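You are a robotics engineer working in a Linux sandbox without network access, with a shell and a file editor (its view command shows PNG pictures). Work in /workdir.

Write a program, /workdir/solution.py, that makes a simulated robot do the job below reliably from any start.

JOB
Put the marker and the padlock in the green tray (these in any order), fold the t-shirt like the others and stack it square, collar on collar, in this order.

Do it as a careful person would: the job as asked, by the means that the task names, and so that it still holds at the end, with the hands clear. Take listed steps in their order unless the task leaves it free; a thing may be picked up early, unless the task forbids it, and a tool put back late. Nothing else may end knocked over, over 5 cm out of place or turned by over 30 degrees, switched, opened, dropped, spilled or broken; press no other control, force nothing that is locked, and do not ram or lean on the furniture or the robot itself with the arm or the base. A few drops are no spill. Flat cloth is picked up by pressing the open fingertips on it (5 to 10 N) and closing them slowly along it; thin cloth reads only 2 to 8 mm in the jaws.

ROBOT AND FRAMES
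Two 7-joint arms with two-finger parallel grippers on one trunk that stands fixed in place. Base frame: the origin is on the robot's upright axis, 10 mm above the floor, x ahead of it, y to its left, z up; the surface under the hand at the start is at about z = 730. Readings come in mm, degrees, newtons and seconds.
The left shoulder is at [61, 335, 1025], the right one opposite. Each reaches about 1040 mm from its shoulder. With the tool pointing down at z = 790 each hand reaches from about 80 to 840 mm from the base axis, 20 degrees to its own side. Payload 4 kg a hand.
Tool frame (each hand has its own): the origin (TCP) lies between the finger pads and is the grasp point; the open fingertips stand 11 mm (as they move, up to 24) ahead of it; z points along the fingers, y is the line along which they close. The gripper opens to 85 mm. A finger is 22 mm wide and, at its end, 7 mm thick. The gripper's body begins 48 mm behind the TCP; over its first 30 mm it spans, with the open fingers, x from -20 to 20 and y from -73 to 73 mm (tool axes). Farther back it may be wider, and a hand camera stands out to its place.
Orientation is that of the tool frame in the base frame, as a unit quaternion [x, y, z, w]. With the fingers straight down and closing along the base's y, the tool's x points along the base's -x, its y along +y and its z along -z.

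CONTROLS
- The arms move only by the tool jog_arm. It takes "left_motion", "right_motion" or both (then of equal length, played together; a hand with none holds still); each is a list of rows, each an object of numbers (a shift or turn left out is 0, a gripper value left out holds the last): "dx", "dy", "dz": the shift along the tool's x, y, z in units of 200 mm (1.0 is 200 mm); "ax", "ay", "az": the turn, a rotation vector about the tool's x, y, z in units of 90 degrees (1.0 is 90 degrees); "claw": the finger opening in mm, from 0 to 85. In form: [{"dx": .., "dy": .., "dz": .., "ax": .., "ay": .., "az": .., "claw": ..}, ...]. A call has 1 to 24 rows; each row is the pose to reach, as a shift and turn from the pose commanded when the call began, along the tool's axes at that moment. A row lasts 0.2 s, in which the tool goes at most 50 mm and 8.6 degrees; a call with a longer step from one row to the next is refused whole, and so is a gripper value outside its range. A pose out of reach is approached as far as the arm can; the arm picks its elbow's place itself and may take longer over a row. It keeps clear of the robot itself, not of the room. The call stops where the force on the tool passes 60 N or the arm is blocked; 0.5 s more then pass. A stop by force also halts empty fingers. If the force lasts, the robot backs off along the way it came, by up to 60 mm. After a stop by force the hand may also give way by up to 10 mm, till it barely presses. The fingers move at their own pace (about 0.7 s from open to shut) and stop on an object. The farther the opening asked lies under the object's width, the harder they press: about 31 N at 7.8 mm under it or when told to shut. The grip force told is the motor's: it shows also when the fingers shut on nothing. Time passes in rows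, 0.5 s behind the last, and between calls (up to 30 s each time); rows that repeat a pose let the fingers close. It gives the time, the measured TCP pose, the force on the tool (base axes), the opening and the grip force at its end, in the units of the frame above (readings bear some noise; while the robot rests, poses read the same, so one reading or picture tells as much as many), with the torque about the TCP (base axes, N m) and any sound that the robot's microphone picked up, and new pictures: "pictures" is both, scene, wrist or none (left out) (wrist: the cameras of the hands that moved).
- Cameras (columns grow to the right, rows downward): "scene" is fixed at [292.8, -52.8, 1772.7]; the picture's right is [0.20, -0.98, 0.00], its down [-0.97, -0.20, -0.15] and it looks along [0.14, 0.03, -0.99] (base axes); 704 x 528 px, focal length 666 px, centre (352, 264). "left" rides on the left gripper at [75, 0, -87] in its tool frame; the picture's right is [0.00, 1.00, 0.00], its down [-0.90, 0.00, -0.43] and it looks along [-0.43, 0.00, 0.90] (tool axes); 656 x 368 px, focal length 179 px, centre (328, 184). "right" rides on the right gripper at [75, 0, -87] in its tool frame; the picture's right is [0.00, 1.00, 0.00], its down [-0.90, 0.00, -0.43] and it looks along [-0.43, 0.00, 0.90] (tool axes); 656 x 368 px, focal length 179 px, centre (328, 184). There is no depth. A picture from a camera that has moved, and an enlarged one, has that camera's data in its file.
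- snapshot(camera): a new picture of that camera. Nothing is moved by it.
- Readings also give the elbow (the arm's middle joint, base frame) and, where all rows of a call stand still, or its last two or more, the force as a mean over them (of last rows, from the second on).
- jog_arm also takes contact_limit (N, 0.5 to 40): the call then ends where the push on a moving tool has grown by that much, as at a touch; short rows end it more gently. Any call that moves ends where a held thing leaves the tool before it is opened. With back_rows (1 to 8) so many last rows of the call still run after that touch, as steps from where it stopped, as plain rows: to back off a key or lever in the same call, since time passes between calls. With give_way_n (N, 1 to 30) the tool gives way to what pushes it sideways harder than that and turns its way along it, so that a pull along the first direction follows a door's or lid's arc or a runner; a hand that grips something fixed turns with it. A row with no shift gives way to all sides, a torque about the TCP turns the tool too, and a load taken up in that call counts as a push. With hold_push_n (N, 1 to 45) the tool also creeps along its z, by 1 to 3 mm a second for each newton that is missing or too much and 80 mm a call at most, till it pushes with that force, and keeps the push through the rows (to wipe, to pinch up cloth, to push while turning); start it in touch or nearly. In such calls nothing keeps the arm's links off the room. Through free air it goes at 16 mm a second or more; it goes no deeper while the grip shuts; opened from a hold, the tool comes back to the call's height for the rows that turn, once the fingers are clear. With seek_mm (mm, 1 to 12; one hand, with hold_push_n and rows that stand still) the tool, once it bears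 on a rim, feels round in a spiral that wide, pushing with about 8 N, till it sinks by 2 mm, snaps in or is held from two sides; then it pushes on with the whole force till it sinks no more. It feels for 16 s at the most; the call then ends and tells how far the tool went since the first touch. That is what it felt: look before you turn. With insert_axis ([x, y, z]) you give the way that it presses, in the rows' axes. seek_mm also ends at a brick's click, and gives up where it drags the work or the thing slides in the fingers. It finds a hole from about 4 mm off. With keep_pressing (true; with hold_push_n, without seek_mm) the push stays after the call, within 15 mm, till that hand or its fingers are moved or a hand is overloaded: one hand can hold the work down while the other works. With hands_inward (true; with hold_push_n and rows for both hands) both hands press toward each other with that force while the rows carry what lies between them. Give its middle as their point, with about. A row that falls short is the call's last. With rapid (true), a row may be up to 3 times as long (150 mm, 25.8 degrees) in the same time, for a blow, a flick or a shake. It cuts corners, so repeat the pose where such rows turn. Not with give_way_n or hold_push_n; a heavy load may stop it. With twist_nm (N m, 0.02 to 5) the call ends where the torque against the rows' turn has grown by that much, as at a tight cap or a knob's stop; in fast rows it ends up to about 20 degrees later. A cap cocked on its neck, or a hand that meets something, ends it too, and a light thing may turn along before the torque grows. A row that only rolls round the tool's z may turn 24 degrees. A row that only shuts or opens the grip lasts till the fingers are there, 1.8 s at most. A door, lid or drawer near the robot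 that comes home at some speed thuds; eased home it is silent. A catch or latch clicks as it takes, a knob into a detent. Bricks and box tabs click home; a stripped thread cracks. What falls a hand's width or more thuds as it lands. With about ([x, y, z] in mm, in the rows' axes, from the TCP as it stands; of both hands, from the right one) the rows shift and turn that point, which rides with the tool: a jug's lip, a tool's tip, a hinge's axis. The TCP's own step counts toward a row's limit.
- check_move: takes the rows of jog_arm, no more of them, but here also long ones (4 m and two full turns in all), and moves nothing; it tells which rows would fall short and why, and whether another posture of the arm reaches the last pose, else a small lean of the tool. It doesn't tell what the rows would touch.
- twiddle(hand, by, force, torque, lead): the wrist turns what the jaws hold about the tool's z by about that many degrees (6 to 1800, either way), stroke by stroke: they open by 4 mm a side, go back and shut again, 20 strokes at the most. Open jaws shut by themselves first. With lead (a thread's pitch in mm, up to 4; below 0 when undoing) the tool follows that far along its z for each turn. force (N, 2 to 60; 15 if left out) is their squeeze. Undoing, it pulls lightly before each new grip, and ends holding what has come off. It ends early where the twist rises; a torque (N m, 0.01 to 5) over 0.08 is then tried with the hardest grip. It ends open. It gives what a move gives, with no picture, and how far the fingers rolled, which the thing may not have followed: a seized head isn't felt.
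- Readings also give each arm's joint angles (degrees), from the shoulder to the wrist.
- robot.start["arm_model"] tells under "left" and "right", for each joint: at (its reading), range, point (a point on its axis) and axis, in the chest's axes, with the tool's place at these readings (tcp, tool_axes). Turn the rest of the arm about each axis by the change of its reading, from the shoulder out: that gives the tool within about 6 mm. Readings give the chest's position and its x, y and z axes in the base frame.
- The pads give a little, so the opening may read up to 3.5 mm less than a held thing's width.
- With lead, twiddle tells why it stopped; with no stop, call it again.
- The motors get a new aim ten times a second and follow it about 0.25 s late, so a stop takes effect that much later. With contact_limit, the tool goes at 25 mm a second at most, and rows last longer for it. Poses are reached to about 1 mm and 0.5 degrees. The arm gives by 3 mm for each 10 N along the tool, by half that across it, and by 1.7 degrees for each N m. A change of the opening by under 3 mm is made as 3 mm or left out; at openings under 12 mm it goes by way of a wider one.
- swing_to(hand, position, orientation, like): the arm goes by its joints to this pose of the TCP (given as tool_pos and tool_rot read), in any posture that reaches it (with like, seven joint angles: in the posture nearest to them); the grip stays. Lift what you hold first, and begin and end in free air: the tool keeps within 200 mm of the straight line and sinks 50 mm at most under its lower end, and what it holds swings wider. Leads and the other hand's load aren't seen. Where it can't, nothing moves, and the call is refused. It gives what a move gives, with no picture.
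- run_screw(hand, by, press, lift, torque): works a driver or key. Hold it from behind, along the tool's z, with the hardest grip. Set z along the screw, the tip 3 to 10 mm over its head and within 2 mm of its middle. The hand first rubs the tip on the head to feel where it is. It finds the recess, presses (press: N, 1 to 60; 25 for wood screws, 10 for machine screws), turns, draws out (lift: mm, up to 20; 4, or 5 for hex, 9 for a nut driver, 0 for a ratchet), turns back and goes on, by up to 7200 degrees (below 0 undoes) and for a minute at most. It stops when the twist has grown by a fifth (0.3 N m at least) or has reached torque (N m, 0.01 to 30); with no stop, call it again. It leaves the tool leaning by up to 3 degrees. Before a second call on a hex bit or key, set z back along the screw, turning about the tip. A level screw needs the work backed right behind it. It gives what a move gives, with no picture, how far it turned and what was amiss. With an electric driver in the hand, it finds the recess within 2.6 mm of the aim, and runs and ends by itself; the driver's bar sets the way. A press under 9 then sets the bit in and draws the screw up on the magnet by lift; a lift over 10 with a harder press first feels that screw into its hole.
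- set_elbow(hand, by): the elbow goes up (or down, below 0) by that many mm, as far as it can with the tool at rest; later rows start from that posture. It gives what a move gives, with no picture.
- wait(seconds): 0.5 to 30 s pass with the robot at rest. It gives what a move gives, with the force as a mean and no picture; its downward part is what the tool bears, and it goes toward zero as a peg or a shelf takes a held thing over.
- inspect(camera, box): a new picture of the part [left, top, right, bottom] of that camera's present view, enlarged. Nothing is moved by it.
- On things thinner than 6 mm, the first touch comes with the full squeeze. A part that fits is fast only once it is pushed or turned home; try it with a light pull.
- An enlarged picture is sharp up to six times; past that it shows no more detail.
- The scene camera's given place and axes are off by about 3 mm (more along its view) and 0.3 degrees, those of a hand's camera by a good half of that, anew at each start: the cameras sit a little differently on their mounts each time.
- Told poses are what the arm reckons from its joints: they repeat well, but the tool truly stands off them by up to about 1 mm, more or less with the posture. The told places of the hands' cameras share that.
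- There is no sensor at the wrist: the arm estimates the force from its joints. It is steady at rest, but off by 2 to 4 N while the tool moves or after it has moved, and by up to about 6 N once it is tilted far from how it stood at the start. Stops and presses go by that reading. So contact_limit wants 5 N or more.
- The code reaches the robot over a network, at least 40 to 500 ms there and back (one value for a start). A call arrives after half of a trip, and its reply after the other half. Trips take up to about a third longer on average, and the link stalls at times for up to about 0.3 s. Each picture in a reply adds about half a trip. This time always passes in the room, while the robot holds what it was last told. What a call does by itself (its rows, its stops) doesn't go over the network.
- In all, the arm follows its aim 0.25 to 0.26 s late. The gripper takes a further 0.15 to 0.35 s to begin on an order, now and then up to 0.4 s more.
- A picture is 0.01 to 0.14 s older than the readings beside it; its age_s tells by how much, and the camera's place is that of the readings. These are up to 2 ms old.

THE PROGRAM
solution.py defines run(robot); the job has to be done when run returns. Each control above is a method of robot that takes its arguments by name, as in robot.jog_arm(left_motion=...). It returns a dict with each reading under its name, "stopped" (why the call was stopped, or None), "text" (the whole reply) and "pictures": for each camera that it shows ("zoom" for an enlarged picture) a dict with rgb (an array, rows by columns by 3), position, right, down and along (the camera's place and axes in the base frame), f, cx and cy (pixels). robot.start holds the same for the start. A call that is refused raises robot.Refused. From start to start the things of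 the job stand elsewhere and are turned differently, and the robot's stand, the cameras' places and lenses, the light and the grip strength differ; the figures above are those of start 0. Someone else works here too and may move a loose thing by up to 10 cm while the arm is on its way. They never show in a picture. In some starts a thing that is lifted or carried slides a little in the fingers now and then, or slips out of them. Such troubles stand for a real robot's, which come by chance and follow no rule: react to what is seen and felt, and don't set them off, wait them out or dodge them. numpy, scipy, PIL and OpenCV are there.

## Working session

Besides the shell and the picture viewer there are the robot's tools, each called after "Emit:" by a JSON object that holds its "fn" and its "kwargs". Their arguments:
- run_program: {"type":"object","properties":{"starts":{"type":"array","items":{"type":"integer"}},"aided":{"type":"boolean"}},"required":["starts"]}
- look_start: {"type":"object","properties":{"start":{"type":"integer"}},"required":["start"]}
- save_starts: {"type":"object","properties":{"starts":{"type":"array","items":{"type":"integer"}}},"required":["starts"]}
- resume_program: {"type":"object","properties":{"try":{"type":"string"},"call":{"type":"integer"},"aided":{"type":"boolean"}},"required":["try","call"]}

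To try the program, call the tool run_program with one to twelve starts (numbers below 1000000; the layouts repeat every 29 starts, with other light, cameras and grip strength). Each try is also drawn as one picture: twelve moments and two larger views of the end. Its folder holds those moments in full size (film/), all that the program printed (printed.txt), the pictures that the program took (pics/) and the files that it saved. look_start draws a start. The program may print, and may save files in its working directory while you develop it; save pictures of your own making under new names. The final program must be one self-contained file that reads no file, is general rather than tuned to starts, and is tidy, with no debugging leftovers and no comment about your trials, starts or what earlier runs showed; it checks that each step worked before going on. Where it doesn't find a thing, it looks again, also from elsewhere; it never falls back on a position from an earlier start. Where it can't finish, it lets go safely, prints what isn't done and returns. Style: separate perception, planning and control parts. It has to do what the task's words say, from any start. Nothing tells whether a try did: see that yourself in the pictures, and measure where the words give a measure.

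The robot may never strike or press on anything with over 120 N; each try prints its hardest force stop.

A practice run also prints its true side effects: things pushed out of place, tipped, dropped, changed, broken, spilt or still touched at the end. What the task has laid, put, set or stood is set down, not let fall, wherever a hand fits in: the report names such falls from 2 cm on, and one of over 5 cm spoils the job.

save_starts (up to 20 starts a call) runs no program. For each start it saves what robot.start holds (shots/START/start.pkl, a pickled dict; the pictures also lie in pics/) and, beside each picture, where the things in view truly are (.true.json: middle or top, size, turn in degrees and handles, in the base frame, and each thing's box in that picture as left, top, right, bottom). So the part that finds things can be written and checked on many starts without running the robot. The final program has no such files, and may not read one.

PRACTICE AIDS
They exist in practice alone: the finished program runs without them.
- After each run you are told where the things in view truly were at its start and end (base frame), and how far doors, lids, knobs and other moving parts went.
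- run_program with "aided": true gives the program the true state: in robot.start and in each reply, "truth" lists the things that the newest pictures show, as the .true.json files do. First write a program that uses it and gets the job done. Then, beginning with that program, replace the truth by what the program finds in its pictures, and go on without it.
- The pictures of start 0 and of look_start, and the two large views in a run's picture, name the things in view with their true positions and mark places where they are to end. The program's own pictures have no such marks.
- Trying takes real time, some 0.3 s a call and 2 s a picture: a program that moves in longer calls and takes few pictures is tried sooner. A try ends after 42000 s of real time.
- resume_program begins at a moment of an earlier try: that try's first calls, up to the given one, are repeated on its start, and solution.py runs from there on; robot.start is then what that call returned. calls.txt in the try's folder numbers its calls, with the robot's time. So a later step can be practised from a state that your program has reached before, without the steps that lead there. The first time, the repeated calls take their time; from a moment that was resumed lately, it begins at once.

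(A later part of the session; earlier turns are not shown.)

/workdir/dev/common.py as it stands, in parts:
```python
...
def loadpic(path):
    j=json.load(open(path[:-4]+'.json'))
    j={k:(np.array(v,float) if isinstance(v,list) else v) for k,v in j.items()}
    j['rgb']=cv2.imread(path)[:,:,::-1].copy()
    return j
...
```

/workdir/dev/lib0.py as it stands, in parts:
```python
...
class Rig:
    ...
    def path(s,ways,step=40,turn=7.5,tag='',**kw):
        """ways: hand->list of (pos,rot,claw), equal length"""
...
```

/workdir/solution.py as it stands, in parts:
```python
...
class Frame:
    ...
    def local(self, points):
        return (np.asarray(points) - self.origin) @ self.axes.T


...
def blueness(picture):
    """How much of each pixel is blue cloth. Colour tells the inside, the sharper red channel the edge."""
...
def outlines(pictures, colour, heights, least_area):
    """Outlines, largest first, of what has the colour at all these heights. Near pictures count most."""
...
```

```bash
cd /workdir; cat dev/lg.sh dev/build.py dev/ed.py dev/fin.py dev/st.py dev/hooks.py; ls runs/017_start0 runs/017_start0/pics; cat runs/017_start0/printed.txt; grep -n -i "flap\|short" runs/017_start*/log.txt | cut -c1-160
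```

```text
#!/bin/bash
# lg.sh run from to
awk -v a=$2 -v b=$3 '/^[0-9]+ /{n=$1} n>=a&&n<=b' /workdir/runs/$1/log.txt | grep -v " look<\|! taken\|    ! stopped" | sed 's/stopped in row \([0-9]*\) (\([a-z]*\) hand): the \([a-z]* [a-z]* [a-z]*\)[^[]* \([lr]\)\[/STOP\1 \2 \3 \4[/; s/ wall [0-9]*//; s/\. / /g; s/\.\]/]/g; s/  */ /g' | cut -c1-${4:-200}
import sys,glob;sys.path[:0]=['dev']
from common import load
src=''.join(open(f).read() for f in sorted(glob.glob('dev/src/*.py')))
src+=open('dev/hooks.py').read()
var=eval(sys.argv[1]) if len(sys.argv)>1 else {}
if var:
    tab={}
    for ks,v in var.items():
        for k in ks:tab.setdefault(tuple(load(k)[0]['left_tool_pos']),{}).update(v)
    src+=f'''
_run=run
def run(robot):
    V={tab!r}
    v=next((V[k] for k in V if np.linalg.norm(np.subtract(k,robot.start["left_tool_pos"]))<2),{{}});say(v);globals().update(v)
    _run(robot)
'''
open('solution.py','w').write(src)
def edit(name,*pairs):
    p='/workdir/dev/src/'+name;s=open(p).read()
    for x in pairs:
        if len(x)==2:
            assert s.count(x[0])==1,(s.count(x[0]),x[0]);s=s.replace(*x)
        else:
            a=s.index(x[0]);b=s.index(x[1],a) if x[1] else len(s);s=s[:a]+x[2]+s[b:]
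    open(p,'w').write(s)
import sys,glob,re,os;sys.path.insert(0,'dev')
from common import *
ims=[]
for run in sorted(sum([glob.glob(f'runs/{a}*') for a in sys.argv[1:]],[])):
    try:P,o,y=pickle.load(open(run+'/'+os.environ.get('N','final')+'.pkl','rb'))
    except: continue
    y=np.radians(y);u=np.array([np.cos(y),np.sin(y)]);v=np.array([-u[1],u[0]])
    im=ortho(P[0],o[2]+8,o,u,v,(-215,215),(-180,180),1,False)
    cv2.rectangle(im,(180-138,215-177),(180+138,215+177),(255,0,0),1);cv2.putText(im,run[5:],(4,14),0,.5,(255,0,0),1)
    if len(P)>1:
        H,U=np.meshgrid(np.arange(70,-50,-1.2),np.arange(216,-216,-1.2)[:360],indexing='ij')
        X=np.stack([o[0]+U*u[0]+125*v[0],o[1]+U*u[1]+125*v[1],o[2]+H],-1);a,b=project(P[1],X)
        im=np.vstack([im,cv2.remap(P[1]['rgb'],(a-.5).astype('f4'),(b-.5).astype('f4'),cv2.INTER_CUBIC)])
    ims.append(im)
n=4 if len(ims)!=9 and len(ims)!=10 else 5
while len(ims)%n and len(ims)>n:ims.append(ims[0]*0)
cv2.imwrite('out/o.png',np.vstack([np.hstack(ims[i:i+n]) for i in range(0,len(ims),n)])[...,::-1])
import sys,glob,re,numpy as np
for run in sorted(sum([glob.glob(f'runs/{a}*') for a in sys.argv[1:]],[])):
    t=open(run+'/log.txt').read()
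    if 'stacked' not in t:continue
    head=t.split('\n')[0] if t[0]=='{' else ''
    t=t[t.rindex('\nstrip '):]
    print(run[5:],head.replace("'",''),t.split('\n')[1][6:],re.findall(r'pinch (\[.*?\])',t))
    o=[]
    for l in re.findall(r'TRUE.*',t):
        P=np.array([[float(x) for x in g.split()] for g in re.findall(r'\[([-\d\. ]+)\]',l)])
        n=P[4];o.append(' '.join('%d,%d'%(p[0]-n[0],p[1]-n[1]) if i<2 and o else '%d'%(p[1]-n[1]) for i,p in enumerate(P[:4])))
    print('     ',' | '.join(o[:3]+o[-1:]),' neck',n[:2],'top',re.findall(r'top ([\d.]+)',l)[0])

def put_at(job, thing, target):
    places = job.find_things()
    place, heading = job.close_in(thing, places[thing])
    job.pick_up(thing, place, heading)
    job.set_down(thing, target, place.yaw - heading)
def h_wall(job):
    job.survey(); job.find_things(); t = job.tray.frame
    for k, u, v, yaw in SETUP:
        try: put_at(job, THINGS[k], Frame(t(u, v), t.yaw + yaw))
        except Trouble as e: say("setup", e); job.arms.rise("left", 60)
    if PUSH: job.nudge_tray(t(*PUSH) - t.origin); job.tray_shift = np.zeros(3)
    say("set up")
    job.put_things_in_tray()
PAT = [(12, -20), (3, -15)]
def h_pat(job):
    pile = job.pile; f = pile.frame
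    def measure():
        P = [job.view(right=viewpoint("right", f(0, v), 280, f.yaw))[0] for v in (130, -130)]
        local = f.local(outline_near(P, f.origin[2] + 4, f.origin)); res = {}
        for side in (1, -1):
            k = np.argmax(side * local[:, 1]); res[side] = (side * local[k, 1] - pile.width / 2, local[k, 0])
        say("over", *[np.array(x) for x in res.values()], "ends %.0f %.0f" % (-local[:, 0].min() - pile.length / 2, local[:, 0].max() - pile.length / 2))
        return res
    did = 0
    for side, (over, u) in measure().items():
        if over > 99:
            u = min(u, pile.length / 2 - 70); did = 1
            way = [(over + 12, 110), (over + 12, -24)] + PAT + [(PAT[-1][0] + 22, PAT[-1][1]), (PAT[-1][0] + 22, 110)]
            poses = [reachable("right", f(u, side * (pile.width / 2 + 11 + o), h), tool(f.yaw - 90), 50) for o, h in way]
            job.arms.move({"right": poses[:2]}); job.arms.move({"right": poses[2:-1]}, pace=8); job.arms.move({"right": poses[-1:]})
    if did:
        measure(); final_views(job, "patted")
runs/017_start0:
calls.txt
film
film.png
final.pkl
log.txt
pics
printed.txt
returned.pkl
solution.py
states.txt

runs/017_start0/pics:
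000_left.json
000_left.png
000_right.json
000_right.png
000_scene.json
000_scene.png
006_left.json
006_left.png
007_right.json
007_right.png
009_left.json
009_left.png
010_right.json
010_right.png
013_left.json
013_left.png
014_right.json
014_right.png
016_right.json
016_right.png
019_right.json
019_right.png
021_left.json
021_left.png
024_left.json
024_left.png
037_left.json
037_left.png
040_left.json
040_left.png
053_left.json
053_left.png
056_left.json
056_left.png
057_right.json
057_right.png
068_left.json
068_left.png
069_right.json
069_right.png
076_left.json
076_left.png
081_left.json
081_left.png
082_right.json
082_right.png
083_left.json
083_left.png
084_right.json
084_right.png
091_right.json
091_right.png
093_right.json
093_right.png
099_left.json
099_left.png
100_right.json
100_right.png
103_left.json
103_left.png
104_right.json
104_right.png
110_right.json
110_right.png
112_right.json
112_right.png
114_right.json
114_right.png
118_right.json
118_right.png
120_right.json
120_right.png
122_right.json
122_right.png
132_right.json
132_right.png
{'INSET': (56, 68)}
pinch [3.9, 3.2] [15. 15.]
want 135 crease 137 137
pinch [3.7, 2.8] [16. 18.]
flap edge 29.213296615090236
strip 695 x 232 hem 62 -169 shoulder 84 -153
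pinch [7.6, 7.6] [14. 12.]
stacked [-5.  1.  8.] 0.0 350 263
over [ 3. 95.] [  6. 133.] ends 18 -3
runs/017_start0/log.txt:91:flap edge 29.213296615090236
runs/017_start1/log.txt:91:flap edge -78.65129061503384
runs/017_start12/log.txt:91:flap edge -70.4489574605194
runs/017_start12/log.txt:111:    ! short 91.15807338334027 2
runs/017_start16/log.txt:91:flap edge -74.03184264885454
runs/017_start16/log.txt:149:    ! short 145.04967265295068 1
runs/017_start16/log.txt:151:    ! short 145.2992541491401 1
runs/017_start16/log.txt:153:    ! short 145.2006493189991 1
runs/017_start16/log.txt:155:    ! short 145.2006493189991 1
runs/017_start18/log.txt:91:flap edge -74.38971482493761
runs/017_start2/log.txt:91:flap edge -73.024956946651
runs/017_start2/log.txt:111:    ! short 82.76744903829787 2
runs/017_start2/log.txt:131:    ! short 19.820392546264213 18
runs/017_start2/log.txt:139:    ! short 15.377889126709142 9
runs/017_start2/log.txt:140:Not done: folding and stacking the t-shirt (a hand fell 15 mm short of its aim).
runs/017_start22/log.txt:91:flap edge -70.33723669876218
runs/017_start22/log.txt:149:    ! short 164.43894344446832 1
runs/017_start22/log.txt:151:    ! short 164.5115904857594 1
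runs/017_start22/log.txt:153:    ! short 164.5115904857594 1
runs/017_start22/log.txt:155:    ! short 164.41297127716118 1
runs/017_start22/log.txt:160:    ! short 250.89054056966887 2
runs/017_start22/log.txt:162:    ! short 250.94535026346884 1
runs/017_start22/log.txt:164:    ! short 250.90126432043772 1
runs/017_start22/log.txt:166:    ! short 250.94535026346884 1
runs/017_start24/log.txt:91:flap edge -86.97661418683376
runs/017_start5/log.txt:103:flap edge -76.50389067520405
runs/017_start6/log.txt:91:flap edge -72.43606770982656
runs/017_start6/log.txt:149:    ! short 116.12812253483128 2
runs/017_start6/log.txt:151:    ! short 117.0657871968564 1
runs/017_start6/log.txt:153:    ! short 117.0657871968564 1
runs/017_start6/log.txt:155:    ! short 116.96710969933963 1
runs/017_start8/log.txt:91:flap edge -58.00734694518633
runs/017_start9/log.txt:97:flap edge -76.26676646312576
```

```bash
cd /workdir; grep -h "flap edge" runs/01[3-7]*/log.txt | awk '{printf "%.0f ", $3}'; echo; tail -45 runs/017_start2/log.txt | cut -c1-330
```

```text
-93 -117 -96 -179 -85 -104 -165 -104 -92 -103 -94 -90 -98 -96 -101 -86 -106 -96 -100 -87 -82 -93 -105 -106 -101 -86 -95 -105 -94 -102 -87 -103 -92 -96 29 -79 -70 -74 -74 -73 -70 -87 -77 -72 -58 -76 
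80 move<stack<<lambda><persist<fold_and_sta 19 t=166.4 wall 1858  l[ 785. -436. 1127.] F[-1. -6. -2.] w7.0 q[ 47.  76.   7.  19.   1. -10.  20.] r[ 788. -566. 1125.] F[0. 2. 0.] w6.7 q[-25.  43. -12.  34.   2.  72. -70.]
    ! short 19.820392546264213 18
81 move<stack<<lambda><persist<fold_and_sta 1 t=167.6 wall 1910 stopped in row 1 (left hand): the arm was blocked; the commanded pose is now the measured one l[ 785. -436. 1130.] F[ 0. -6. -3.] w7.0 q[ 47.  76.   6.  18.   3. -10.  19.] r[ 789. -566. 1125.] F[-0.  3. -0.] w6.7 q[-25.  43. -12.  34.   2.  71. -69.]
    ! stops so far: 1
    ! stopped in row 1 (left hand): the arm was blocked; the commanded pose is now the measured one
82 move<retrace<persist<fold_and_stack 24 t=173.2 wall 2144  l[ 705. -123. 1052.] F[-1. -2.  1.] w6.7 q[ 17.  54. -38.  33.  13.  69.  55.] r[ 698. -258. 1046.] F[-1.  2. -1.] w6.7 q[   4.   44.   -8.   38.    7.   92. -101.]
    ! stops so far: 1
83 move<retrace<persist<fold_and_stack 11 t=176.0 wall 2285  l[ 704. -125.  761.] F[ 0. -3. 17.] w6.7 q[ 22.  81. -36.  19.  16.  72.  64.] r[ 700. -259.  754.] F[-3.  1. 20.] w6.7 q[   4.   60.   -6.   58.    7.   61. -103.]
    ! stops so far: 1
    ! short 15.377889126709142 9
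Not done: folding and stacking the t-shirt (a hand fell 15 mm short of its aim).
84 touch_down<stand_back<tidy_up 23 t=177.6 wall 2355 stopped in row 5 (left hand): the force on the tool changed by as much as was asked; the commanded pose now lies on the row's line, as far along as the tool got l[ 707. -126.  764.] F[-1. -1.  7.] w6.7 q[ 22.  80. -36.  19.  16.  72.  64.]
    ! stops so far: 1
    ! stopped in row 5 (left hand): the force on the tool changed by as much as was asked; the commanded pose now lies on the row's line, as far along as the tool got
85 set_opening<let_go<stand_back<tidy_up 4 t=179.2 wall 2406  l[ 706. -126.  764.] F[-0. -2.  6.] w19.5 q[ 22.  80. -36.  20.  16.  72.  64.]
    ! stops so far: 1
86 move<rise<let_go<stand_back<tidy_up 2 t=180.2 wall 2427  l[ 706. -125.  829.] F[-1. -1.  2.] w19.5 q[ 24.  78. -35.  10.  15.  82.  63.]
    ! stops so far: 1
87 move<rise<stand_back<tidy_up 1 t=181.7 wall 2456  l[ 706. -126.  832.] F[-2. -2.  3.] w19.5 q[ 24.  78. -35.  10.  15.  82.  63.]
    ! stops so far: 1
88 move<travel<stand_back<tidy_up 12 t=185.9 wall 2533  l[ 371.  120. 1080.] F[-0. -1.  1.] w85.1 q[ 21.   9. -16.  86.   3.  85. -36.]
    ! stops so far: 1
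89 touch_down<stand_back<tidy_up 23 t=187.5 wall 2566 stopped in row 5 (right hand): the force on the tool changed by as much as was asked; the commanded pose now lies on the row's line, as far along as the tool got r[ 702. -260.  758.] F[-2.  1.  5.] w6.7 q[   4.   60.   -6.   58.    7.   61. -103.]
    ! stops so far: 1
    ! stopped in row 5 (right hand): the force on the tool changed by as much as was asked; the commanded pose now lies on the row's line, as far along as the tool got
90 set_opening<let_go<stand_back<tidy_up 4 t=189.3 wall 2596  r[ 701. -259.  758.] F[0. 2. 4.] w19.5 q[   4.   60.   -6.   59.    7.   61. -103.]
    ! stops so far: 1
91 move<rise<let_go<stand_back<tidy_up 2 t=190.2 wall 2609  r[ 701. -259.  826.] F[-0.  2. -2.] w19.5 q[   4.   55.   -6.   55.    6.   70. -102.]
    ! stops so far: 1
92 move<rise<stand_back<tidy_up 1 t=191.2 wall 2618  r[ 701. -259.  833.] F[-1.  2. -2.] w19.5 q[   4.   55.   -6.   54.    6.   70. -102.]
    ! stops so far: 1
93 move<travel<stand_back<tidy_up 12 t=194.3 wall 2622  r[ 370. -400. 1080.] F[-1.  1. -1.] w85.1 q[-40.   2. -28.  94.   1.  84.  12.]
    ! stops so far: 1
94 move<slide_pile<tidy_up 14 t=197.7 wall 2624  r[ 541. -344.  735.] F[-1.  1.  0.] w64.0 q[ -8.  46. -10.  98.  12.  37. -93.]
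    ! stops so far: 1
95 move<slide_pile<tidy_up 21 t=202.4 wall 2632  r[ 567. -593.  738.] F[1. 3. 0.] w64.0 q[-34.  54. -13.  78.  15.  50. -68.]
    ! stops so far: 1
96 move<slide_pile<tidy_up 4 t=203.9 wall 2633  r[ 564. -572.  867.] F[-0.  2. -0.] w64.0 q[-34.  42. -16.  75.  12.  64. -67.]
    ! stops so far: 1
97 move<travel<stand_back<tidy_up 11 t=206.6 wall 2635  r[ 370. -400. 1080.] F[-0.  2.  0.] w85.1 q[-50.   2. -38.  94.   2.  84.  12.]
    ! stops so far: 1
98 move<travel<view<final_views<tidy_up 8 t=209.0 wall 2637  r[ 531. -747. 1106.] F[ 0.  1. -0.] w85.1 q[-49.  46. -28.  26.  20. 103.  41.]
    ! stops so far: 1
99 look<view<final_views<tidy_up  t=209.0 wall 2638 
    ! taken
```

View /workdir/runs/017_start0/pics/076_left.png

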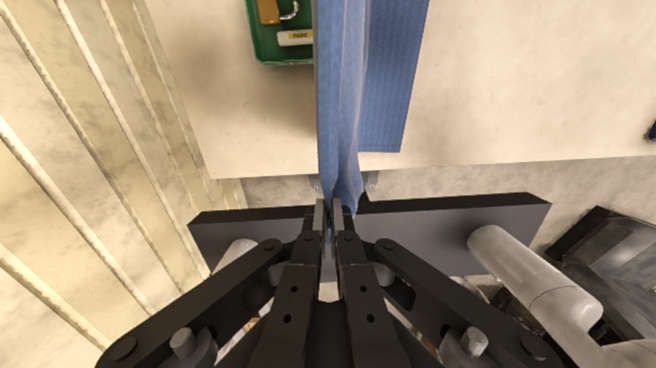

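```bash
cd /workdir; dev/lg.sh 017_start2 66 81 400; echo; dev/lg.sh 017_start16 89 96 300; echo; dev/lg.sh 017_start12 66 70 400; cat dev/common.py
```

```text
66 move<slide_pile<stack<<lambda><persist<f 19 t=133.4 r[ 590 -918 749] F[1 2 2] w64.3 q[-50 75 -9 28 10 64 -39]
67 move<slide_pile<stack<<lambda><persist<f 21 t=138.8 r[ 570 -671 743] F[ 0 -3 10] w65.6 q[-38 57 -9 68 9 55 -56]
68 move<slide_pile<stack<<lambda><persist<f 4 t=139.9 STOP3 right held thing left r[ 568 -683 784] F[-1 3 1] w63.7 q[-40 56 -10 62 10 63 -55]
 ! short 82.76744903829787 2
69 move<slide_pile<stack<<lambda><persist<f 2 t=141.7 r[ 569 -686 867] F[-2 2 -2] w63.7 q[-39 51 -10 57 8 73 -54]
70 move<travel<view<view_pile<<lambda><perc 12 t=144.6 r[ 505 -411 1088] F[ 0 0 -1] w85.1 q[-34 23 -38 70 14 91 4]
72 move<travel<view<view_pile<<lambda><perc 4 t=146.1 r[ 520 -571 1088] F[-0 2 0] w85.1 q[-44 33 -34 53 18 98 22]
pile [ 552 -523 778] 5.7 353 273
74 move<pinch<take_cloth<stack<<lambda><per 15 t=150.7 l[ 671 -113 749] F[ 1 -2 2] w64.0 q[ 18 75 -37 37 18 62 59] r[ 667 -257 743] F[0 2 0] w64.3 q[ 3 57 -8 68 8 56 -104]
75 pinch<take_cloth<stack<<lambda><persist< 16 t=155.7 l[ 703 -122 741] F[-0 0 10] w7.7 q[ 22 82 -37 19 17 72 64] r[ 701 -257 738] F[-0 1 12] w7.7 q[ 4 62 -7 59 8 59 -103]
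76 pinch<take_cloth<stack<<lambda><persist< 1 t=157.2 l[ 701 -121 746] F[-0 -1 0] w7.7 q[ 22 82 -37 18 17 73 63] r[ 697 -258 743] F[-1 -1 1] w6.7 q[ 4 61 -7 59 8 60 -103]
pinch [7.7, 6.7] [15 11]
77 move<stack<<lambda><persist<fold_and_sta 16 t=161.1 l[ 707 -124 1146] F[ 0 -2 -1] w7.0 q[ 17 48 -38 31 12 68 53] r[ 702 -259 1137] F[-0 -1 0] w6.7 q[ 4 37 -8 36 6 90 -101]
 TRUE [152 357 62] [173 285 50] [216 337 158] [166 329 142] neck [234 292 58] top 395.5 {'lies_open': 0.06}
80 move<stack<<lambda><persist<fold_and_sta 19 t=166.4 l[ 785 -436 1127] F[-1 -6 -2] w7.0 q[ 47 76 7 19 1 -10 20] r[ 788 -566 1125] F[0 2 0] w6.7 q[-25 43 -12 34 2 72 -70]
 ! short 19.820392546264213 18
81 move<stack<<lambda><persist<fold_and_sta 1 t=167.6 STOP1 left arm was blocked l[ 785 -436 1130] F[ 0 -6 -3] w7.0 q[ 47 76 6 18 3 -10 19] r[ 789 -566 1125] F[-0 3 -0] w6.7 q[-25 43 -12 34 2 71 -69]
 ! stops so far: 1

89 move<travel<view<final_views<check_stack 2 t=204.9 r[ 477 -464 1107] F[-0 0 -0] w85.3 q[-54 29 -66 69 26 98 4]
91 move<final_views<check_stack<fold_and_st 12 t=208.7 r[ 462 -172 978] F[0 1 0] w85.3 q[ 36 30 -7 84 29 85 -131]
92 move<travel<view<final_views<check_stack 5 t=209.9 r[ 463 -177 941] F[1 2 2] w85.3 q[ 40 35 -5 86 33 84 -137]
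 ! short 145.04967265295068 1
93 move<travel<view<final_views<check_stack 4 t=210.8 r[ 463 -178 941] F[1 1 2] w85.3 q[ 40 35 -5 86 33 84 -137]
 ! short 145.2992541491401 1
94 move<travel<view<final_views<check_stack 4 t=211.8 r[ 463 -178 941] F[1 2 2] w85.3 q[ 40 35 -5 86 33 84 -137]
 ! short 145.2006493189991 1
95 move<travel<view<final_views<check_stack 4 t=212.8 r[ 463 -178 941] F[1 2 2] w85.3 q[ 40 35 -5 86 33 84 -137]
 ! short 145.2006493189991 1
96 swing<travel<view<final_views<check_stac t=217.6 r[ 466 -202 797] F[1 2 1] w85.3 q[ 83 87 71 82 -16 76 -104]

66 move<slide_pile<stack<<lambda><persist<f 18 t=139.5 r[ 543 -809 742] F[-3 2 2] w64.3 q[-46 67 -2 44 2 68 -42]
67 move<slide_pile<stack<<lambda><persist<f 17 t=144.3 r[ 526 -610 743] F[-0 -5 10] w65.2 q[-32 49 -1 86 1 44 -55]
68 move<slide_pile<stack<<lambda><persist<f 4 t=145.5 STOP3 right held thing left r[ 526 -625 777] F[-1 -0 2] w62.8 q[-34 48 -2 82 2 51 -54]
 ! short 91.15807338334027 2
69 move<slide_pile<stack<<lambda><persist<f 2 t=146.6 r[ 527 -628 869] F[-2 1 1] w62.8 q[-34 40 -2 76 1 63 -53]
70 move<travel<view<view_pile<<lambda><perc 12 t=149.7 r[ 470 -350 1082] F[-2 2 0] w84.8 q[-23 16 -28 79 7 87 0]
import pickle,json,numpy as np,cv2
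def load(i):
    d=pickle.load(open(f'/workdir/shots/{i}/start.pkl','rb'))
    T={}
    for c in ['scene','left','right']:
        for t in json.load(open(f'/workdir/shots/{i}/pics/000_{c}.true.json'))['things']:
            T[t['name']]=t
    return d,T
def loadpic(path):
    j=json.load(open(path[:-4]+'.json'))
    j={k:(np.array(v,float) if isinstance(v,list) else v) for k,v in j.items()}
    j['rgb']=cv2.imread(path)[:,:,::-1].copy()
    return j
def shirt_frame(T):
    s=T['blue t-shirt'];oc=np.array(s['own_corners'])
    o=(oc[0]+oc[1])[:2]/2
    u=np.array(s['neck'][:2])-o;u/=np.linalg.norm(u)
    return o,u,np.array([-u[1],u[0]])
def project(p,P):
    d=P-np.array(p['position'])
    z=d@np.array(p['along'])
    z=np.where(z<1,1e-3,z)
    return p['cx']+p['f']*(d@np.array(p['right']))/z, p['cy']+p['f']*(d@np.array(p['down']))/z
def ortho(p,z,o,u,v,ur=(-120,850),vr=(-800,800),s=1.0,grid=True):
    U,V=np.meshgrid(np.arange(ur[1],ur[0],-s),np.arange(vr[1],vr[0],-s),indexing='ij')
    P=np.stack([o[0]+U*u[0]+V*v[0],o[1]+U*u[1]+V*v[1],U*0+z],-1)
    a,b=project(p,P)
    im=cv2.remap(p['rgb'],(a-.5).astype('f4'),(b-.5).astype('f4'),cv2.INTER_CUBIC)
    if grid:
        for x in range(-1000,1300,100):
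            r=int((ur[1]-x)/s);cv2.line(im,(0,r),(12,r),(255,255,0),1);cv2.putText(im,str(x),(14,r+4),0,.4,(255,0,0),1)
            for y in range(-1300,1300,100):
                c=int((vr[1]-y)/s);cv2.drawMarker(im,(c,r),(255,0,0),0,7,1)
        for y in range(-1300,1300,100):
            c=int((vr[1]-y)/s);cv2.putText(im,str(y),(c-12,12),0,.4,(255,0,0),1)
    return im
```

```bash
cd /workdir; python dev/build.py; cat runs/017_start0/states.txt | cut -c1-700; cat > dev/t5.py <<'E'
import sys;sys.path[:0]=['dev','.']
from common import loadpic
from solution import *
st=eval([l for l in open('runs/017_start0/states.txt') if ' stack ' in l][0].split(' ',2)[2])
site=st['extra'][0]
p=dict(loadpic('runs/017_start0/pics/076_left.png'),opening=3.7)
f=outlines([p],blueness,[site.origin[2]+2],10000)
for o in f:
    l=site.local(o);print(l.min(0),l.max(0),len(o))
cv2.imwrite('out/b.png',blueness(p)*255)
E
python dev/t5.py
```

```text
41 fold_left_side dict(table=728.5,shirt=Shirt(Frame([317.2, -288.7, 728.5],-0.22),702.564512659103,496.9821358206147,np.array([533.4, 374.2])),pile=Box(Frame([472.0, -735.0, 774.5],0.00),351.9999999999999,274.0000000000001),tray=Box(Frame([553.0, 101.0, 728.5],-90.00),178.0,118.0),area=Box(Frame([669.9, 80.5, 728.5],-0.22),778.564512659103,518.0),fold_width=270.0000000000001,tray_shift=np.array([0.0, 0.0, 0.0]),pile_shift=0.0,extra=[])
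50 turn_over dict(table=728.5,shirt=Shirt(Frame([318.0, -289.0, 728.5],0.00),702.0,494.0,np.array([532.0, 377.0])),pile=Box(Frame([472.0, -735.0, 774.5],0.00),351.9999999999999,274.0000000000001),tray=Box(Frame([553.0, 101.0, 728.5],-90.00),178.0,118.0),area=Box(Frame([669.9, 80.5, 728.5],-0.22),778.564512659103,518.0),fold_width=270.0000000000001,tray_shift=np.array([0.0, 0.0, 0.0]),pile_shift=0.0,extra=[])
60 stack dict(table=728.5,shirt=Shirt(Frame([318.0, -289.0, 728.5],0.00),702.0,494.0,np.array([532.0, 377.0])),pile=Box(Frame([472.0, -735.0, 774.5],0.00),351.9999999999999,274.0000000000001),tray=Box(Frame([553.0, 101.0, 728.5],-90.00),178.0,118.0),area=Box(Frame([669.9, 80.5, 728.5],-0.22),778.564512659103,518.0),fold_width=270.0000000000001,tray_shift=np.array([0.0, 0.0, 0.0]),pile_shift=0.0,extra=[Frame([323.7, -1.2, 728.5],-4.00)])
75 stack dict(table=728.5,shirt=Shirt(Frame([318.0, -289.0, 728.5],0.00),702.0,494.0,np.array([532.0, 377.0])),pile=Box(Frame([467.7, -541.2, 774.5],2.84),350.28789292574726,271.1056494204709),tray=Box(Frame([553.0, 101.0, 728.5],-90.00),178.0,118.0),area=Box(Frame([669.9, 80.5, 728.5],-0.22),778.564512659103,518.0),fold_width=270.0000000000001,tray_shift=np.array([0.0, 0.0, 0.0]),pile_shift=190.0,extra=[Box(Frame([674.1, -69.3, 733.5],-1.91),694.5736654872018,231.76439197577827),361.2868327436009])
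[-118.   19.    2.] [246. 108.   2.] 488
[-117.  -78.    2.] [246.  34.   2.] 469[ WARN:0@0.325] global loadsave.cpp:1063 imwrite_ Unsupported depth image for selected encoder is fallbacked to CV_8U.
```

View /workdir/out/b.png

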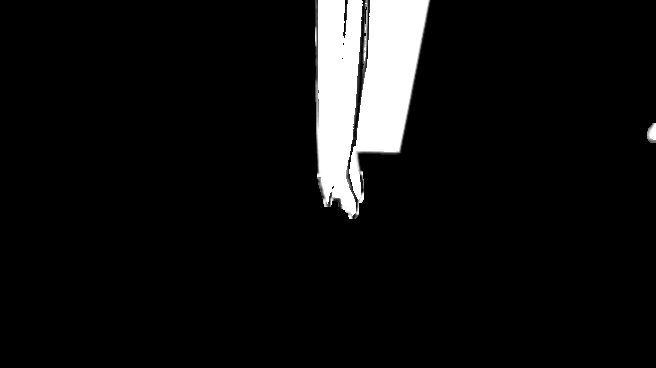

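```bash
cd /workdir; python dev/st.py 016 017; grep -H "^over\|^stacked" runs/01[67]*/log.txt | sed 's/runs.//; s/.log.txt//' | paste - - | sed 's/\t[^:]*:/ /'; python dev/fin.py 017
```

```text
016_start0 {NARROWER: 14, TURN_CREEP: {left: 45, right: 50}, INSET: (60, 60), DRAW: 90} 697 x 252 hem -27 -281 shoulder -23 -273 ['[6.4, 7.6]']
      1 -63 70 -120 | -112,20 -81,-45 34 -11 | -119,-6 -101,-69 14 -40 | -43,-19 -4,-79 9 -38  neck [153.  29.] top 40.5
016_start10 {NARROWER: 14, TURN_CREEP: {left: 45, right: 50}, INSET: (60, 60)} 696 x 256 hem -24 -283 shoulder -32 -286 ['[7.6, 6.7]']
      13 -39 71 -91 | -60,35 -53,-30 48 -8 | -77,-4 -90,-55 23 -20 | -35,25 -22,-46 33 -1  neck [165.  -5.] top 34.5
016_start12 {NARROWER: 14, TURN_CREEP: {left: 45, right: 50}, INSET: (60, 60), DRAW: 90} 688 x 254 hem -27 -290 shoulder -24 -267 ['[7.9, 7.9]']
      11 -51 17 -113 | -68,8 -56,-34 15 -55 | -8,30 16,-56 2 -55 | -23,67 2,-73 -8 -55  neck [163.  13.] top 39.5
016_start13 {DRAW: 90} 690 x 271 hem -15 -290 shoulder -28 -294 ['[8.0, 7.2]']
      36 -54 63 -80 | -75,28 -50,-64 27 -4 | -78,20 -75,-83 -9 -8 | -31,47 -15,-102 -25 -8  neck [174.  -7.] top 34.5
016_start14 {} 693 x 268 hem -34 -311 shoulder -44 -303 ['[6.7, 6.7]']
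      34 -54 60 -90 | -53,43 -50,-50 50 3 | -53,36 -76,-37 38 9 | -30,42 -33,-49 27 2  neck [171.  -1.] top 43.5
016_start20 {DRAW: 90, PAT: [(8, -10), (-8, 3)]} 691 x 261 hem -38 -300 shoulder -42 -300 ['[6.6, 6.6]']
      4 -58 54 -100 | -58,23 -42,-61 31 -18 | -64,1 -32,-78 -2 -44 | -30,18 1,-74 -5 -33  neck [166.   3.] top 36.5
016_start21 {NARROWER: 14, TURN_CREEP: {left: 45, right: 50}, INSET: (60, 60), PAT: [(8, -10), (-8, 3)]} 688 x 255 hem -24 -280 shoulder -30 -284 ['[7.9, 6.8]']
      2 -53 45 -105 | -42,27 -49,-35 39 -26 | -81,-16 -69,-50 -5 -56 | -33,18 -21,-35 -5 -28  neck [167.   3.] top 39.5
016_start23 {NARROWER: 14, TURN_CREEP: {left: 45, right: 50}, INSET: (60, 60), DRAW: 90, PAT: [(8, -10), (-8, 3)]} 692 x 262 hem -23 -287 shoulder -31 -291 ['[7.5, 6.0]']
      12 -60 65 -84 | -69,17 -59,-47 22 -8 | -73,-18 -93,-91 -41 -46 | -23,30 -22,-73 -42 -8  neck [174.   5.] top 34.5
016_start25 {PAT: [(8, -10), (-8, 3)]} 694 x 269 hem -26 -294 shoulder -17 -288 ['[9.6, 7.6]']
      24 -63 64 -86 | -92,39 -77,-28 27 10 | -103,35 -94,-60 9 -3 | -58,45 -34,-61 -9 19  neck [168.  -6.] top 35.5
016_start3 {NARROWER: 14, TURN_CREEP: {left: 45, right: 50}, INSET: (60, 60), PAT: [(8, -10), (-8, 3)]} 699 x 256 hem -24 -283 shoulder -31 -285 ['[11.1, 8.8]']
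      22 -52 77 -93 | -57,33 -54,-52 36 -2 | -55,33 -70,-67 27 -13 | -24,42 -11,-83 42 4  neck [167.  -4.] top 38.5
016_start4 {DRAW: 90, PAT: [(8, -10), (-8, 3)]} 693 x 268 hem -23 -298 shoulder -31 -290 ['[8.0, 6.8]']
      37 -48 56 -77 | -55,16 -75,-16 29 -10 | -79,-1 -97,-22 14 -18 | -26,28 -20,-22 -20 4  neck [168.  -5.] top 41.5
016_start5 {} 695 x 266 hem -31 -302 shoulder -42 -302 ['[7.6, 6.5]']
      35 -50 53 -72 | -66,25 -69,-32 40 12 | -76,-39 -94,-88 -15 -25 | -30,17 -35,-87 -31 14  neck [167.  -2.] top 51.5
017_start0 {INSET: (56, 68)} 695 x 232 hem 62 -169 shoulder 84 -153 ['[7.6, 7.6]']
      -31 -63 65 -146 | -12,-14 26,-49 37 -117 | -36,0 -28,-47 15 -105 | -3,4 12,-69 49 -121  neck [148.  22.] top 34.5
017_start1 {INSET: (56, 68)} 687 x 273 hem -31 -309 shoulder -5 -272 ['[7.5, 8.1]']
      37 -80 50 -80 | -50,41 -61,-9 42 8 | -47,24 -86,-2 30 18 | -21,28 -12,-26 30 -4  neck [162.  -3.] top 38.5
017_start12 {INSET: (62, 68), EASY_REACH: 950} 689 x 260 hem -15 -274 shoulder -1 -262 ['[7.9, 7.6]']
      9 -51 64 -95 | -88,23 -71,-39 38 -11 | -78,-20 -96,-62 10 -29 | -48,12 -16,-68 16 -21  neck [166.   9.] top 37.5
017_start16 {INSET: (62, 68), EASY_REACH: 950} 690 x 259 hem -14 -276 shoulder -7 -261 ['[7.3, 6.5]']
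      3 -58 50 -110 | -69,40 -62,-38 41 -3 | -74,8 -82,-63 22 -22 | -31,23 -5,-83 34 -28  neck [163.   5.] top 34.5
017_start18 {INSET: (56, 68)} 693 x 267 hem -4 -273 shoulder -2 -267 ['[6.8, 6.4]']
      12 -85 45 -93 | -52,16 -23,-85 23 -55 | -78,-3 -54,-104 -3 -71 | -48,19 -36,-83 4 -44  neck [166.   2.] top 37.5
017_start22 {INSET: (62, 68), EASY_REACH: 950} 691 x 272 hem 3 -275 shoulder -9 -275 ['[8.1, 7.5]']
      41 -47 73 -72 | -58,28 -37,-40 37 -2 | -67,32 -63,-42 23 18 | -25,30 -16,-64 38 -2  neck [163.  -1.] top 39.5
017_start24 {INSET: (56, 68)} 689 x 275 hem -2 -273 shoulder -21 -301 ['[8.3, 6.4]']
      29 -44 55 -65 | 11,47 -27,-60 -16 -25 | 26,41 -23,-14 -4 11 | 6,71 -19,-60 -76 -27  neck [146.  28.] top 46.5
017_start5 {INSET: (56, 68)} 697 x 265 hem -12 -281 shoulder -20 -279 ['[6.8, 7.6]']
      15 -51 75 -89 | -83,18 -65,-35 22 -12 | -91,8 -93,-51 -6 -21 | -43,20 -17,-52 -11 -14  neck [167.   3.] top 43.5
017_start6 {INSET: (62, 68), EASY_REACH: 950} 695 x 264 hem -15 -278 shoulder -3 -268 ['[7.5, 6.4]']
      7 -51 54 -94 | -87,24 -64,-66 36 -10 | -83,25 -60,-76 33 -15 | -38,27 -17,-80 34 -5  neck [159.  -4.] top 42.5
017_start8 {INSET: (62, 68), EASY_REACH: 950} 691 x 266 hem -3 -267 shoulder 7 -260 ['[6.6, 5.9]']
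      13 -52 58 -90 | -114,8 -79,-37 7 6 | -114,11 -99,-43 -1 -5 | -56,12 -18,-62 -1 -11  neck [158.  11.] top 40.5
017_start9 {INSET: (56, 68)} 694 x 282 hem -8 -296 shoulder -9 -284 ['[6.8, 7.5]']
      39 -55 62 -66 | -37,35 -45,-61 5 -7 | -71,-3 -84,-66 0 -5 | -55,18 -20,-60 -9 3  neck [168.  -3.] top 47.5
016_start0:stacked [1. 2. 8.] 0.9 359 266 over [ 7. 81.] [  5. 133.] ends 12 7
016_start10:stacked [ 4. -2.  8.] -0.8 362 275 over [  2. -94.] [  9. 148.] ends 11 8
016_start12:stacked [5. 1. 8.] -0.2 360 268 over [  6. 124.] [ 10. 123.] ends 8 11
016_start13:stacked [ 9. -3.  8.] -0.9 367 277 over [  3. 140.] [ 10. 160.] ends 5 13
016_start14:stacked [ 9. -2.  8.] -1.2 363 278 over [  2. 107.] [ 4. 33.] ends 4 12
016_start20:stacked [ 7. -0.  8.] -0.8 362 274 over [   3. -123.] [ 2. 99.] ends 14 10
016_start21:stacked [ 5. -0.  8.] -1.2 360 274 over [   5. -118.] [ 15. 122.] ends 11 10
016_start21:over [   5. -118.] [ 12. 132.] ends 9 10 stacked [6. 1. 8.] 1.2 367 278
016_start23:over [ 15. 131.] [  6. 142.] ends 8 14 over [ 11. 115.] [  6. 140.] ends 7 12
016_start25:stacked [ 6. -3.  8.] -0.3 362 276 over [  3. -34.] [ 9. 79.] ends 9 10
016_start3:stacked [ 6. -1.  8.] -0.9 355 273 over [  6. 136.] [  9. 101.] ends 7 10
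016_start4:stacked [4. 0. 8.] 0.4 363 271 over [ 4. 89.] [  9. 104.] ends 7 10
016_start5:stacked [ 4. -2.  8.] -0.8 361 272 over [   0. -110.] [  6. 121.] ends 10 8
017_start0:stacked [-5.  1.  8.] 0.0 350 263 over [ 3. 95.] [  6. 133.] ends 18 -3
017_start1:stacked [4. 0. 8.] 0.5 358 276 over [  6. 120.] [  7. 101.] ends 6 6
017_start12:stacked [5. 1. 8.] 0.6 361 270 over [  8. 144.] [  9. 120.] ends 11 12
017_start16:stacked [3. 0. 8.] 0.1 363 274 over [ 6. 86.] [  8. 124.] ends 12 10
017_start18:stacked [1. 3. 8.] 1.3 364 282 over [ 21. 115.] [ 14. 117.] ends 14 8
017_start22:stacked [1. 2. 8.] 0.4 365 271 over [  8. 144.] [ 7. 98.] ends 10 9
017_start24:stacked [-1.  7.  8.] 4.3 351 285 over [ 24. 102.] [   4. -103.] ends 20 2
017_start5:stacked [5. 1. 8.] -0.1 364 276 over [ 10. 130.] [  9. 154.] ends 4 10
017_start6:stacked [-3. -3.  8.] -1.0 358 277 over [ 7. 71.] [ 11. 110.] ends 17 -0
017_start8:stacked [-2. -0.  8.] 0.4 360 275 over [  9. 130.] [  9. 112.] ends 13 1
017_start9:stacked [ 2. -1.  8.] 0.1 359 285 over [ 7. 36.] [ 12. 150.] ends 4 6
```

View /workdir/out/o.png

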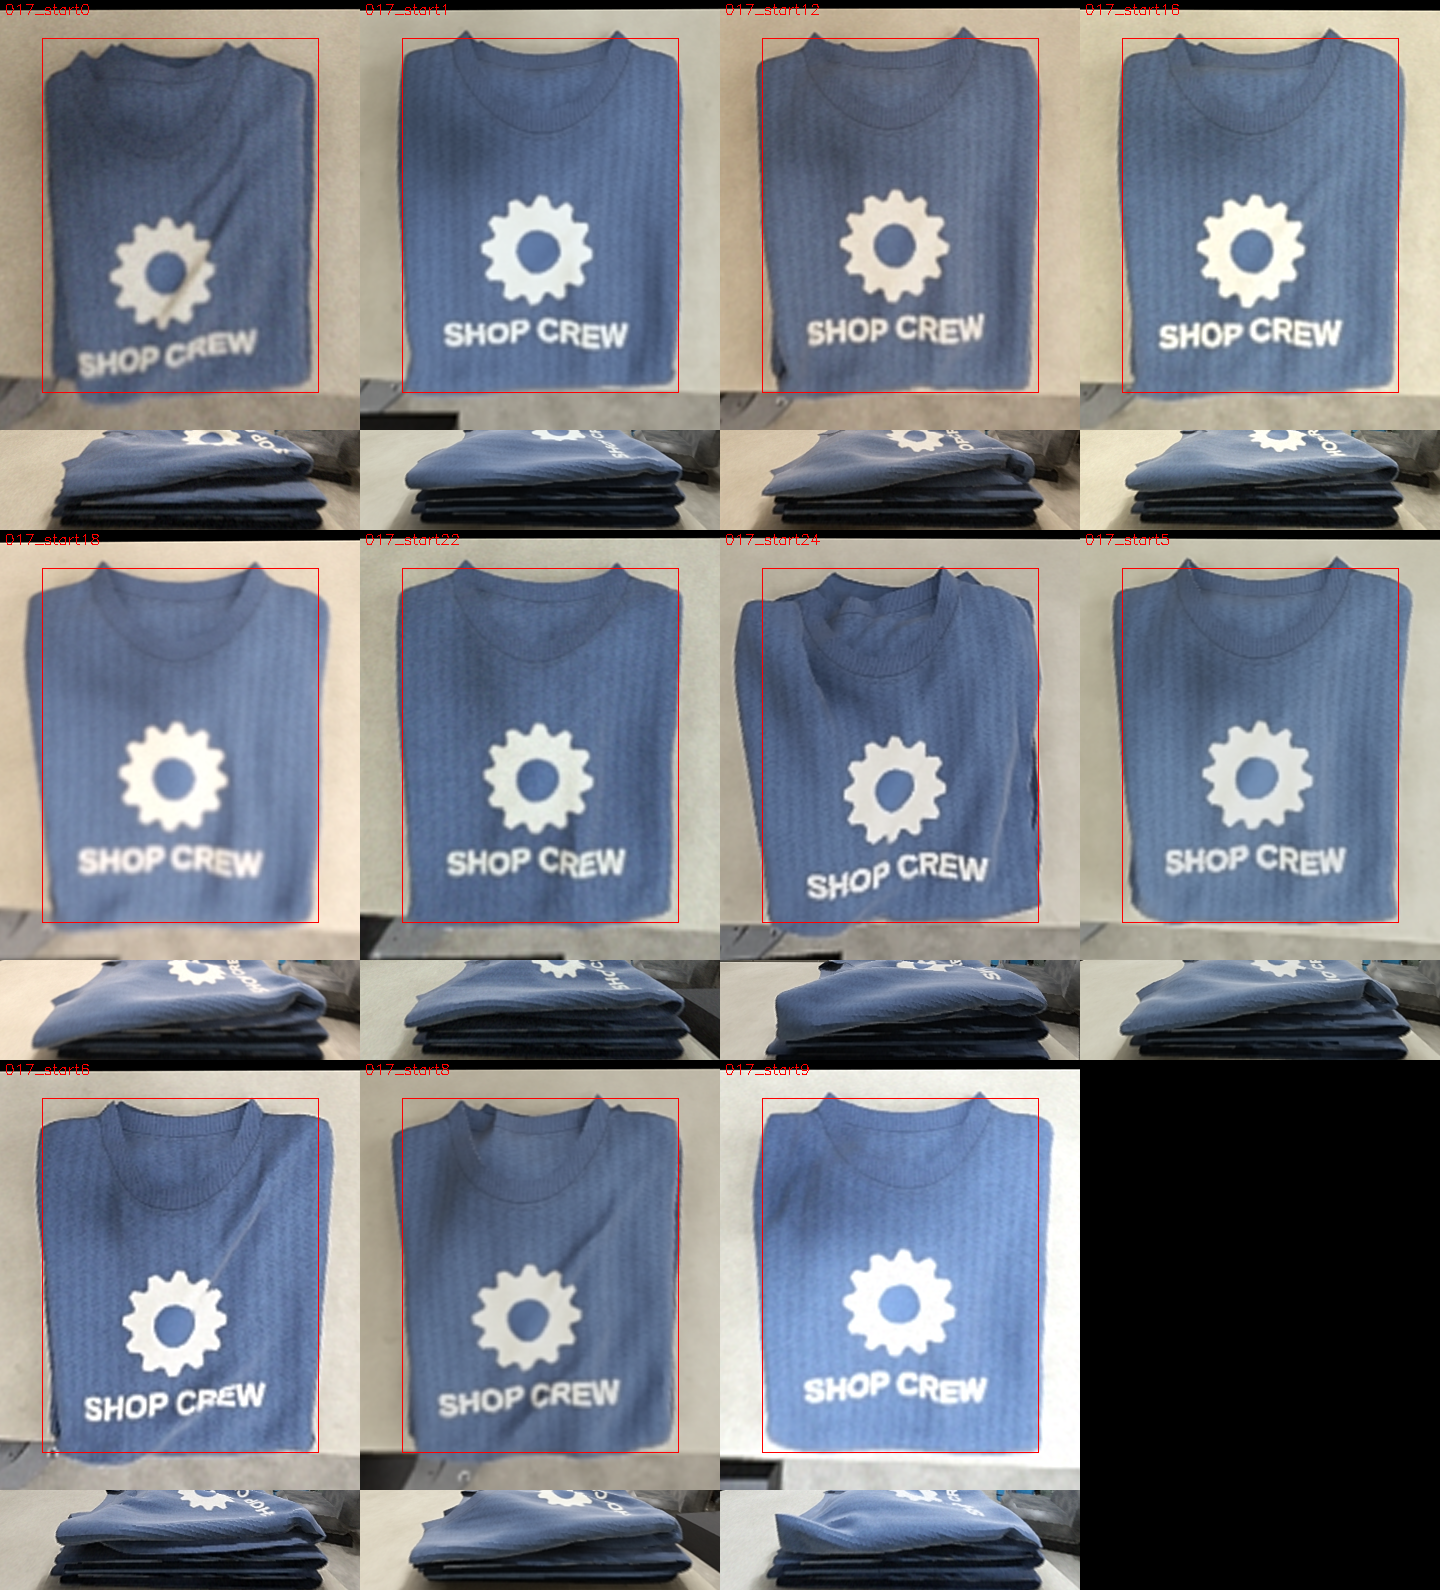

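```bash
cd /workdir; for s in 017_start24 017_start6 017_start8 017_start0 016_start0 017_start1 017_start22 017_start18; do echo == $s; awk '/^strip /{f=1} f' runs/$s/log.txt | grep "^pile\|pinch<\|move<stack\|lay_down\|TRUE" | sed 's/ wall [0-9]*//; s/\. / /g; s/\.\]/]/g; s/  */ /g; s/<[a-z_<>]* / /; s/ q\[[^]]*\]//g; s/ t=[0-9.]*//' | head -10 | cut -c1-170 | grep -v TRUE; done
```

```text
== 017_start24
pile [ 421 -557 776] -4.9 352 277
70 move 15 l[654 -64 747] F[ 1 -1 1] w64.3 r[ 631 -225 741] F[-1 -0 -3] w64.0
71 pinch 16 l[684 -77 740] F[ 1 1 11] w8.3 r[ 663 -227 735] F[-5 2 10] w6.4
72 pinch 1 l[682 -76 744] F[2 0 1] w8.3 r[ 661 -228 740] F[-2 2 -2] w6.4
73 move 16 l[ 687 -78 1139] F[-1 -0 -0] w8.0 r[ 663 -228 1132] F[-1 2 -2] w6.1
76 move 18 l[ 666 -501 1135] F[-1 1 0] w7.7 r[ 643 -647 1114] F[-0 3 0] w6.1
79 move 20 l[ 285 -464 795] F[ 2 -2 3] w7.0 r[ 271 -613 790] F[ 0 -1 -1] w6.1
== 017_start6
pile [ 500 -461 782] 7.4 354 274
73 move 15 l[641 -57 757] F[0 2 0] w64.1 r[ 634 -201 753] F[-0 0 -0] w64.1
74 pinch 16 l[673 -69 748] F[ 0 0 12] w8.4 r[ 666 -202 745] F[-2 -1 10] w6.4
75 pinch 1 l[670 -67 751] F[ 1 -1 -0] w7.5 r[ 665 -202 751] F[ 0 0 -2] w6.4
76 move 16 l[ 675 -71 1150] F[ 2 0 -2] w7.2 r[ 667 -200 1142] F[-0 1 -1] w6.4
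79 move 18 l[ 729 -366 1143] F[3 1 0] w7.2 r[ 737 -497 1129] F[-2 1 -0] w6.4
82 move 20 l[ 346 -412 801] F[2 1 1] w6.7 r[ 361 -545 800] F[-0 -0 -0] w6.4
== 017_start8
pile [ 468 -444 784] -6.5 354 282
73 move 15 l[684 -65 758] F[ 2 -0 0] w64.4 r[ 669 -208 756] F[-1 0 -1] w64.0
74 pinch 16 l[718 -80 748] F[-0 1 14] w6.6 r[ 701 -211 744] F[-3 1 11] w5.9
75 pinch 1 l[714 -79 749] F[ 2 -1 -2] w6.6 r[ 699 -211 751] F[-1 -0 2] w5.9
76 move 16 l[ 719 -82 1149] F[0 2 1] w6.3 r[ 704 -210 1141] F[-2 1 -1] w5.9
79 move 18 l[ 713 -408 1142] F[ 0 -1 -0] w6.3 r[ 689 -534 1127] F[-0 2 -0] w5.9
82 move 20 l[ 330 -362 801] F[ 4 -0 0] w5.9 r[ 314 -490 799] F[ 1 -0 2] w5.9
== 017_start0
pile [ 468 -541 774] 2.8 350 271
73 move 15 l[663 -1 746] F[ 1 -1 1] w64.4 r[ 661 -119 740] F[1 0 1] w64.4
74 pinch 16 l[695 -11 738] F[ 1 -1 12] w7.6 r[ 693 -118 735] F[ 2 0 10] w7.6
75 pinch 1 l[692 -10 743] F[ 2 -2 2] w7.6 r[ 691 -119 741] F[1 0 0] w7.6
76 move 16 l[ 698 -13 1140] F[3 0 1] w7.1 r[ 693 -116 1135] F[ 1 0 -0] w7.1
79 move 18 l[ 701 -477 1140] F[ 5 -4 1] w7.1 r[ 699 -579 1119] F[1 3 1] w7.1
82 move 20 l[ 317 -492 794] F[ 2 -0 2] w7.1 r[ 322 -599 789] F[1 1 0] w7.1
== 016_start0
pile [ 470 -516 774] 2.1 351 271
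73 move 14 l[654 -90 745] F[2 0 0] w64.4 r[ 645 -229 740] F[ 1 -1 1] w64.4
74 pinch 16 l[ 686 -100 738] F[ 0 2 12] w6.9 r[ 677 -231 735] F[-1 -0 13] w8.1
75 pinch 1 l[685 -99 742] F[1 0 2] w6.4 r[ 675 -232 740] F[ 0 -0 -1] w7.6
76 move 16 l[ 687 -101 1141] F[ 2 -0 2] w6.4 r[ 680 -231 1135] F[ 0 1 -1] w7.6
79 move 18 l[ 750 -445 1137] F[ 5 -4 3] w6.4 r[ 744 -572 1120] F[-0 3 0] w7.6
82 move 20 l[ 323 -456 796] F[2 0 1] w6.0 r[ 328 -587 787] F[1 0 0] w7.6
== 017_start1
pile [ 415 -562 774] -0.2 354 273
73 move 14 l[607 -88 749] F[-1 -3 -1] w64.1 r[ 606 -247 746] F[-2 2 -2] w64.4
74 pinch 16 l[ 638 -101 740] F[-4 -3 14] w7.5 r[ 640 -247 737] F[-2 0 12] w8.4
75 pinch 1 l[637 -98 741] F[-2 -3 1] w7.5 r[ 637 -247 742] F[-1 1 -1] w8.1
76 move 16 l[ 640 -99 1136] F[-1 -3 -1] w7.5 r[ 639 -246 1129] F[-1 1 -3] w8.1
79 move 18 l[ 656 -491 1131] F[-4 -1 -0] w7.2 r[ 645 -634 1112] F[-1 3 -0] w8.1
82 move 20 l[ 274 -483 793] F[-0 -3 -0] w7.2 r[ 273 -632 787] F[ 1 1 -1] w8.1
== 017_start22
pile [ 439 -439 782] -1.3 353 272
73 move 15 l[646 -52 758] F[-0 -0 -0] w64.0 r[ 630 -202 754] F[0 0 2] w64.0
74 pinch 16 l[678 -65 749] F[-0 -1 12] w8.1 r[ 663 -204 746] F[-0 -1 12] w8.1
75 pinch 1 l[675 -63 751] F[ 1 -2 0] w8.1 r[ 660 -205 752] F[0 0 0] w7.5
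76 move 16 l[ 679 -65 1146] F[-1 -3 -1] w7.5 r[ 663 -205 1139] F[-0 -0 -1] w7.3
79 move 18 l[ 679 -375 1137] F[-1 -2 -2] w7.5 r[ 666 -511 1122] F[-0 -1 -1] w7.3
82 move 20 l[ 295 -361 799] F[ 0 -1 0] w7.5 r[ 289 -500 800] F[ 1 -2 -0] w7.3
== 017_start18
pile [ 433 -544 780] -1.4 351 271
73 move 15 l[650 -56 750] F[ 2 -1 0] w64.4 r[ 638 -209 747] F[-1 -2 1] w64.0
74 pinch 16 l[681 -68 742] F[-0 -1 12] w7.2 r[ 669 -210 740] F[-4 -1 10] w6.4
75 pinch 1 l[679 -66 746] F[ 1 -0 -0] w6.8 r[ 667 -211 746] F[-3 -2 0] w6.4
76 move 16 l[ 683 -68 1145] F[-1 1 -1] w6.8 r[ 672 -210 1139] F[-2 -2 1] w6.4
79 move 18 l[ 675 -479 1146] F[-1 -0 -2] w6.4 r[ 658 -618 1123] F[-2 -1 -1] w6.4
82 move 20 l[ 285 -463 801] F[ 1 -2 0] w6.4 r[ 283 -608 796] F[-2 -1 0] w6.4
```

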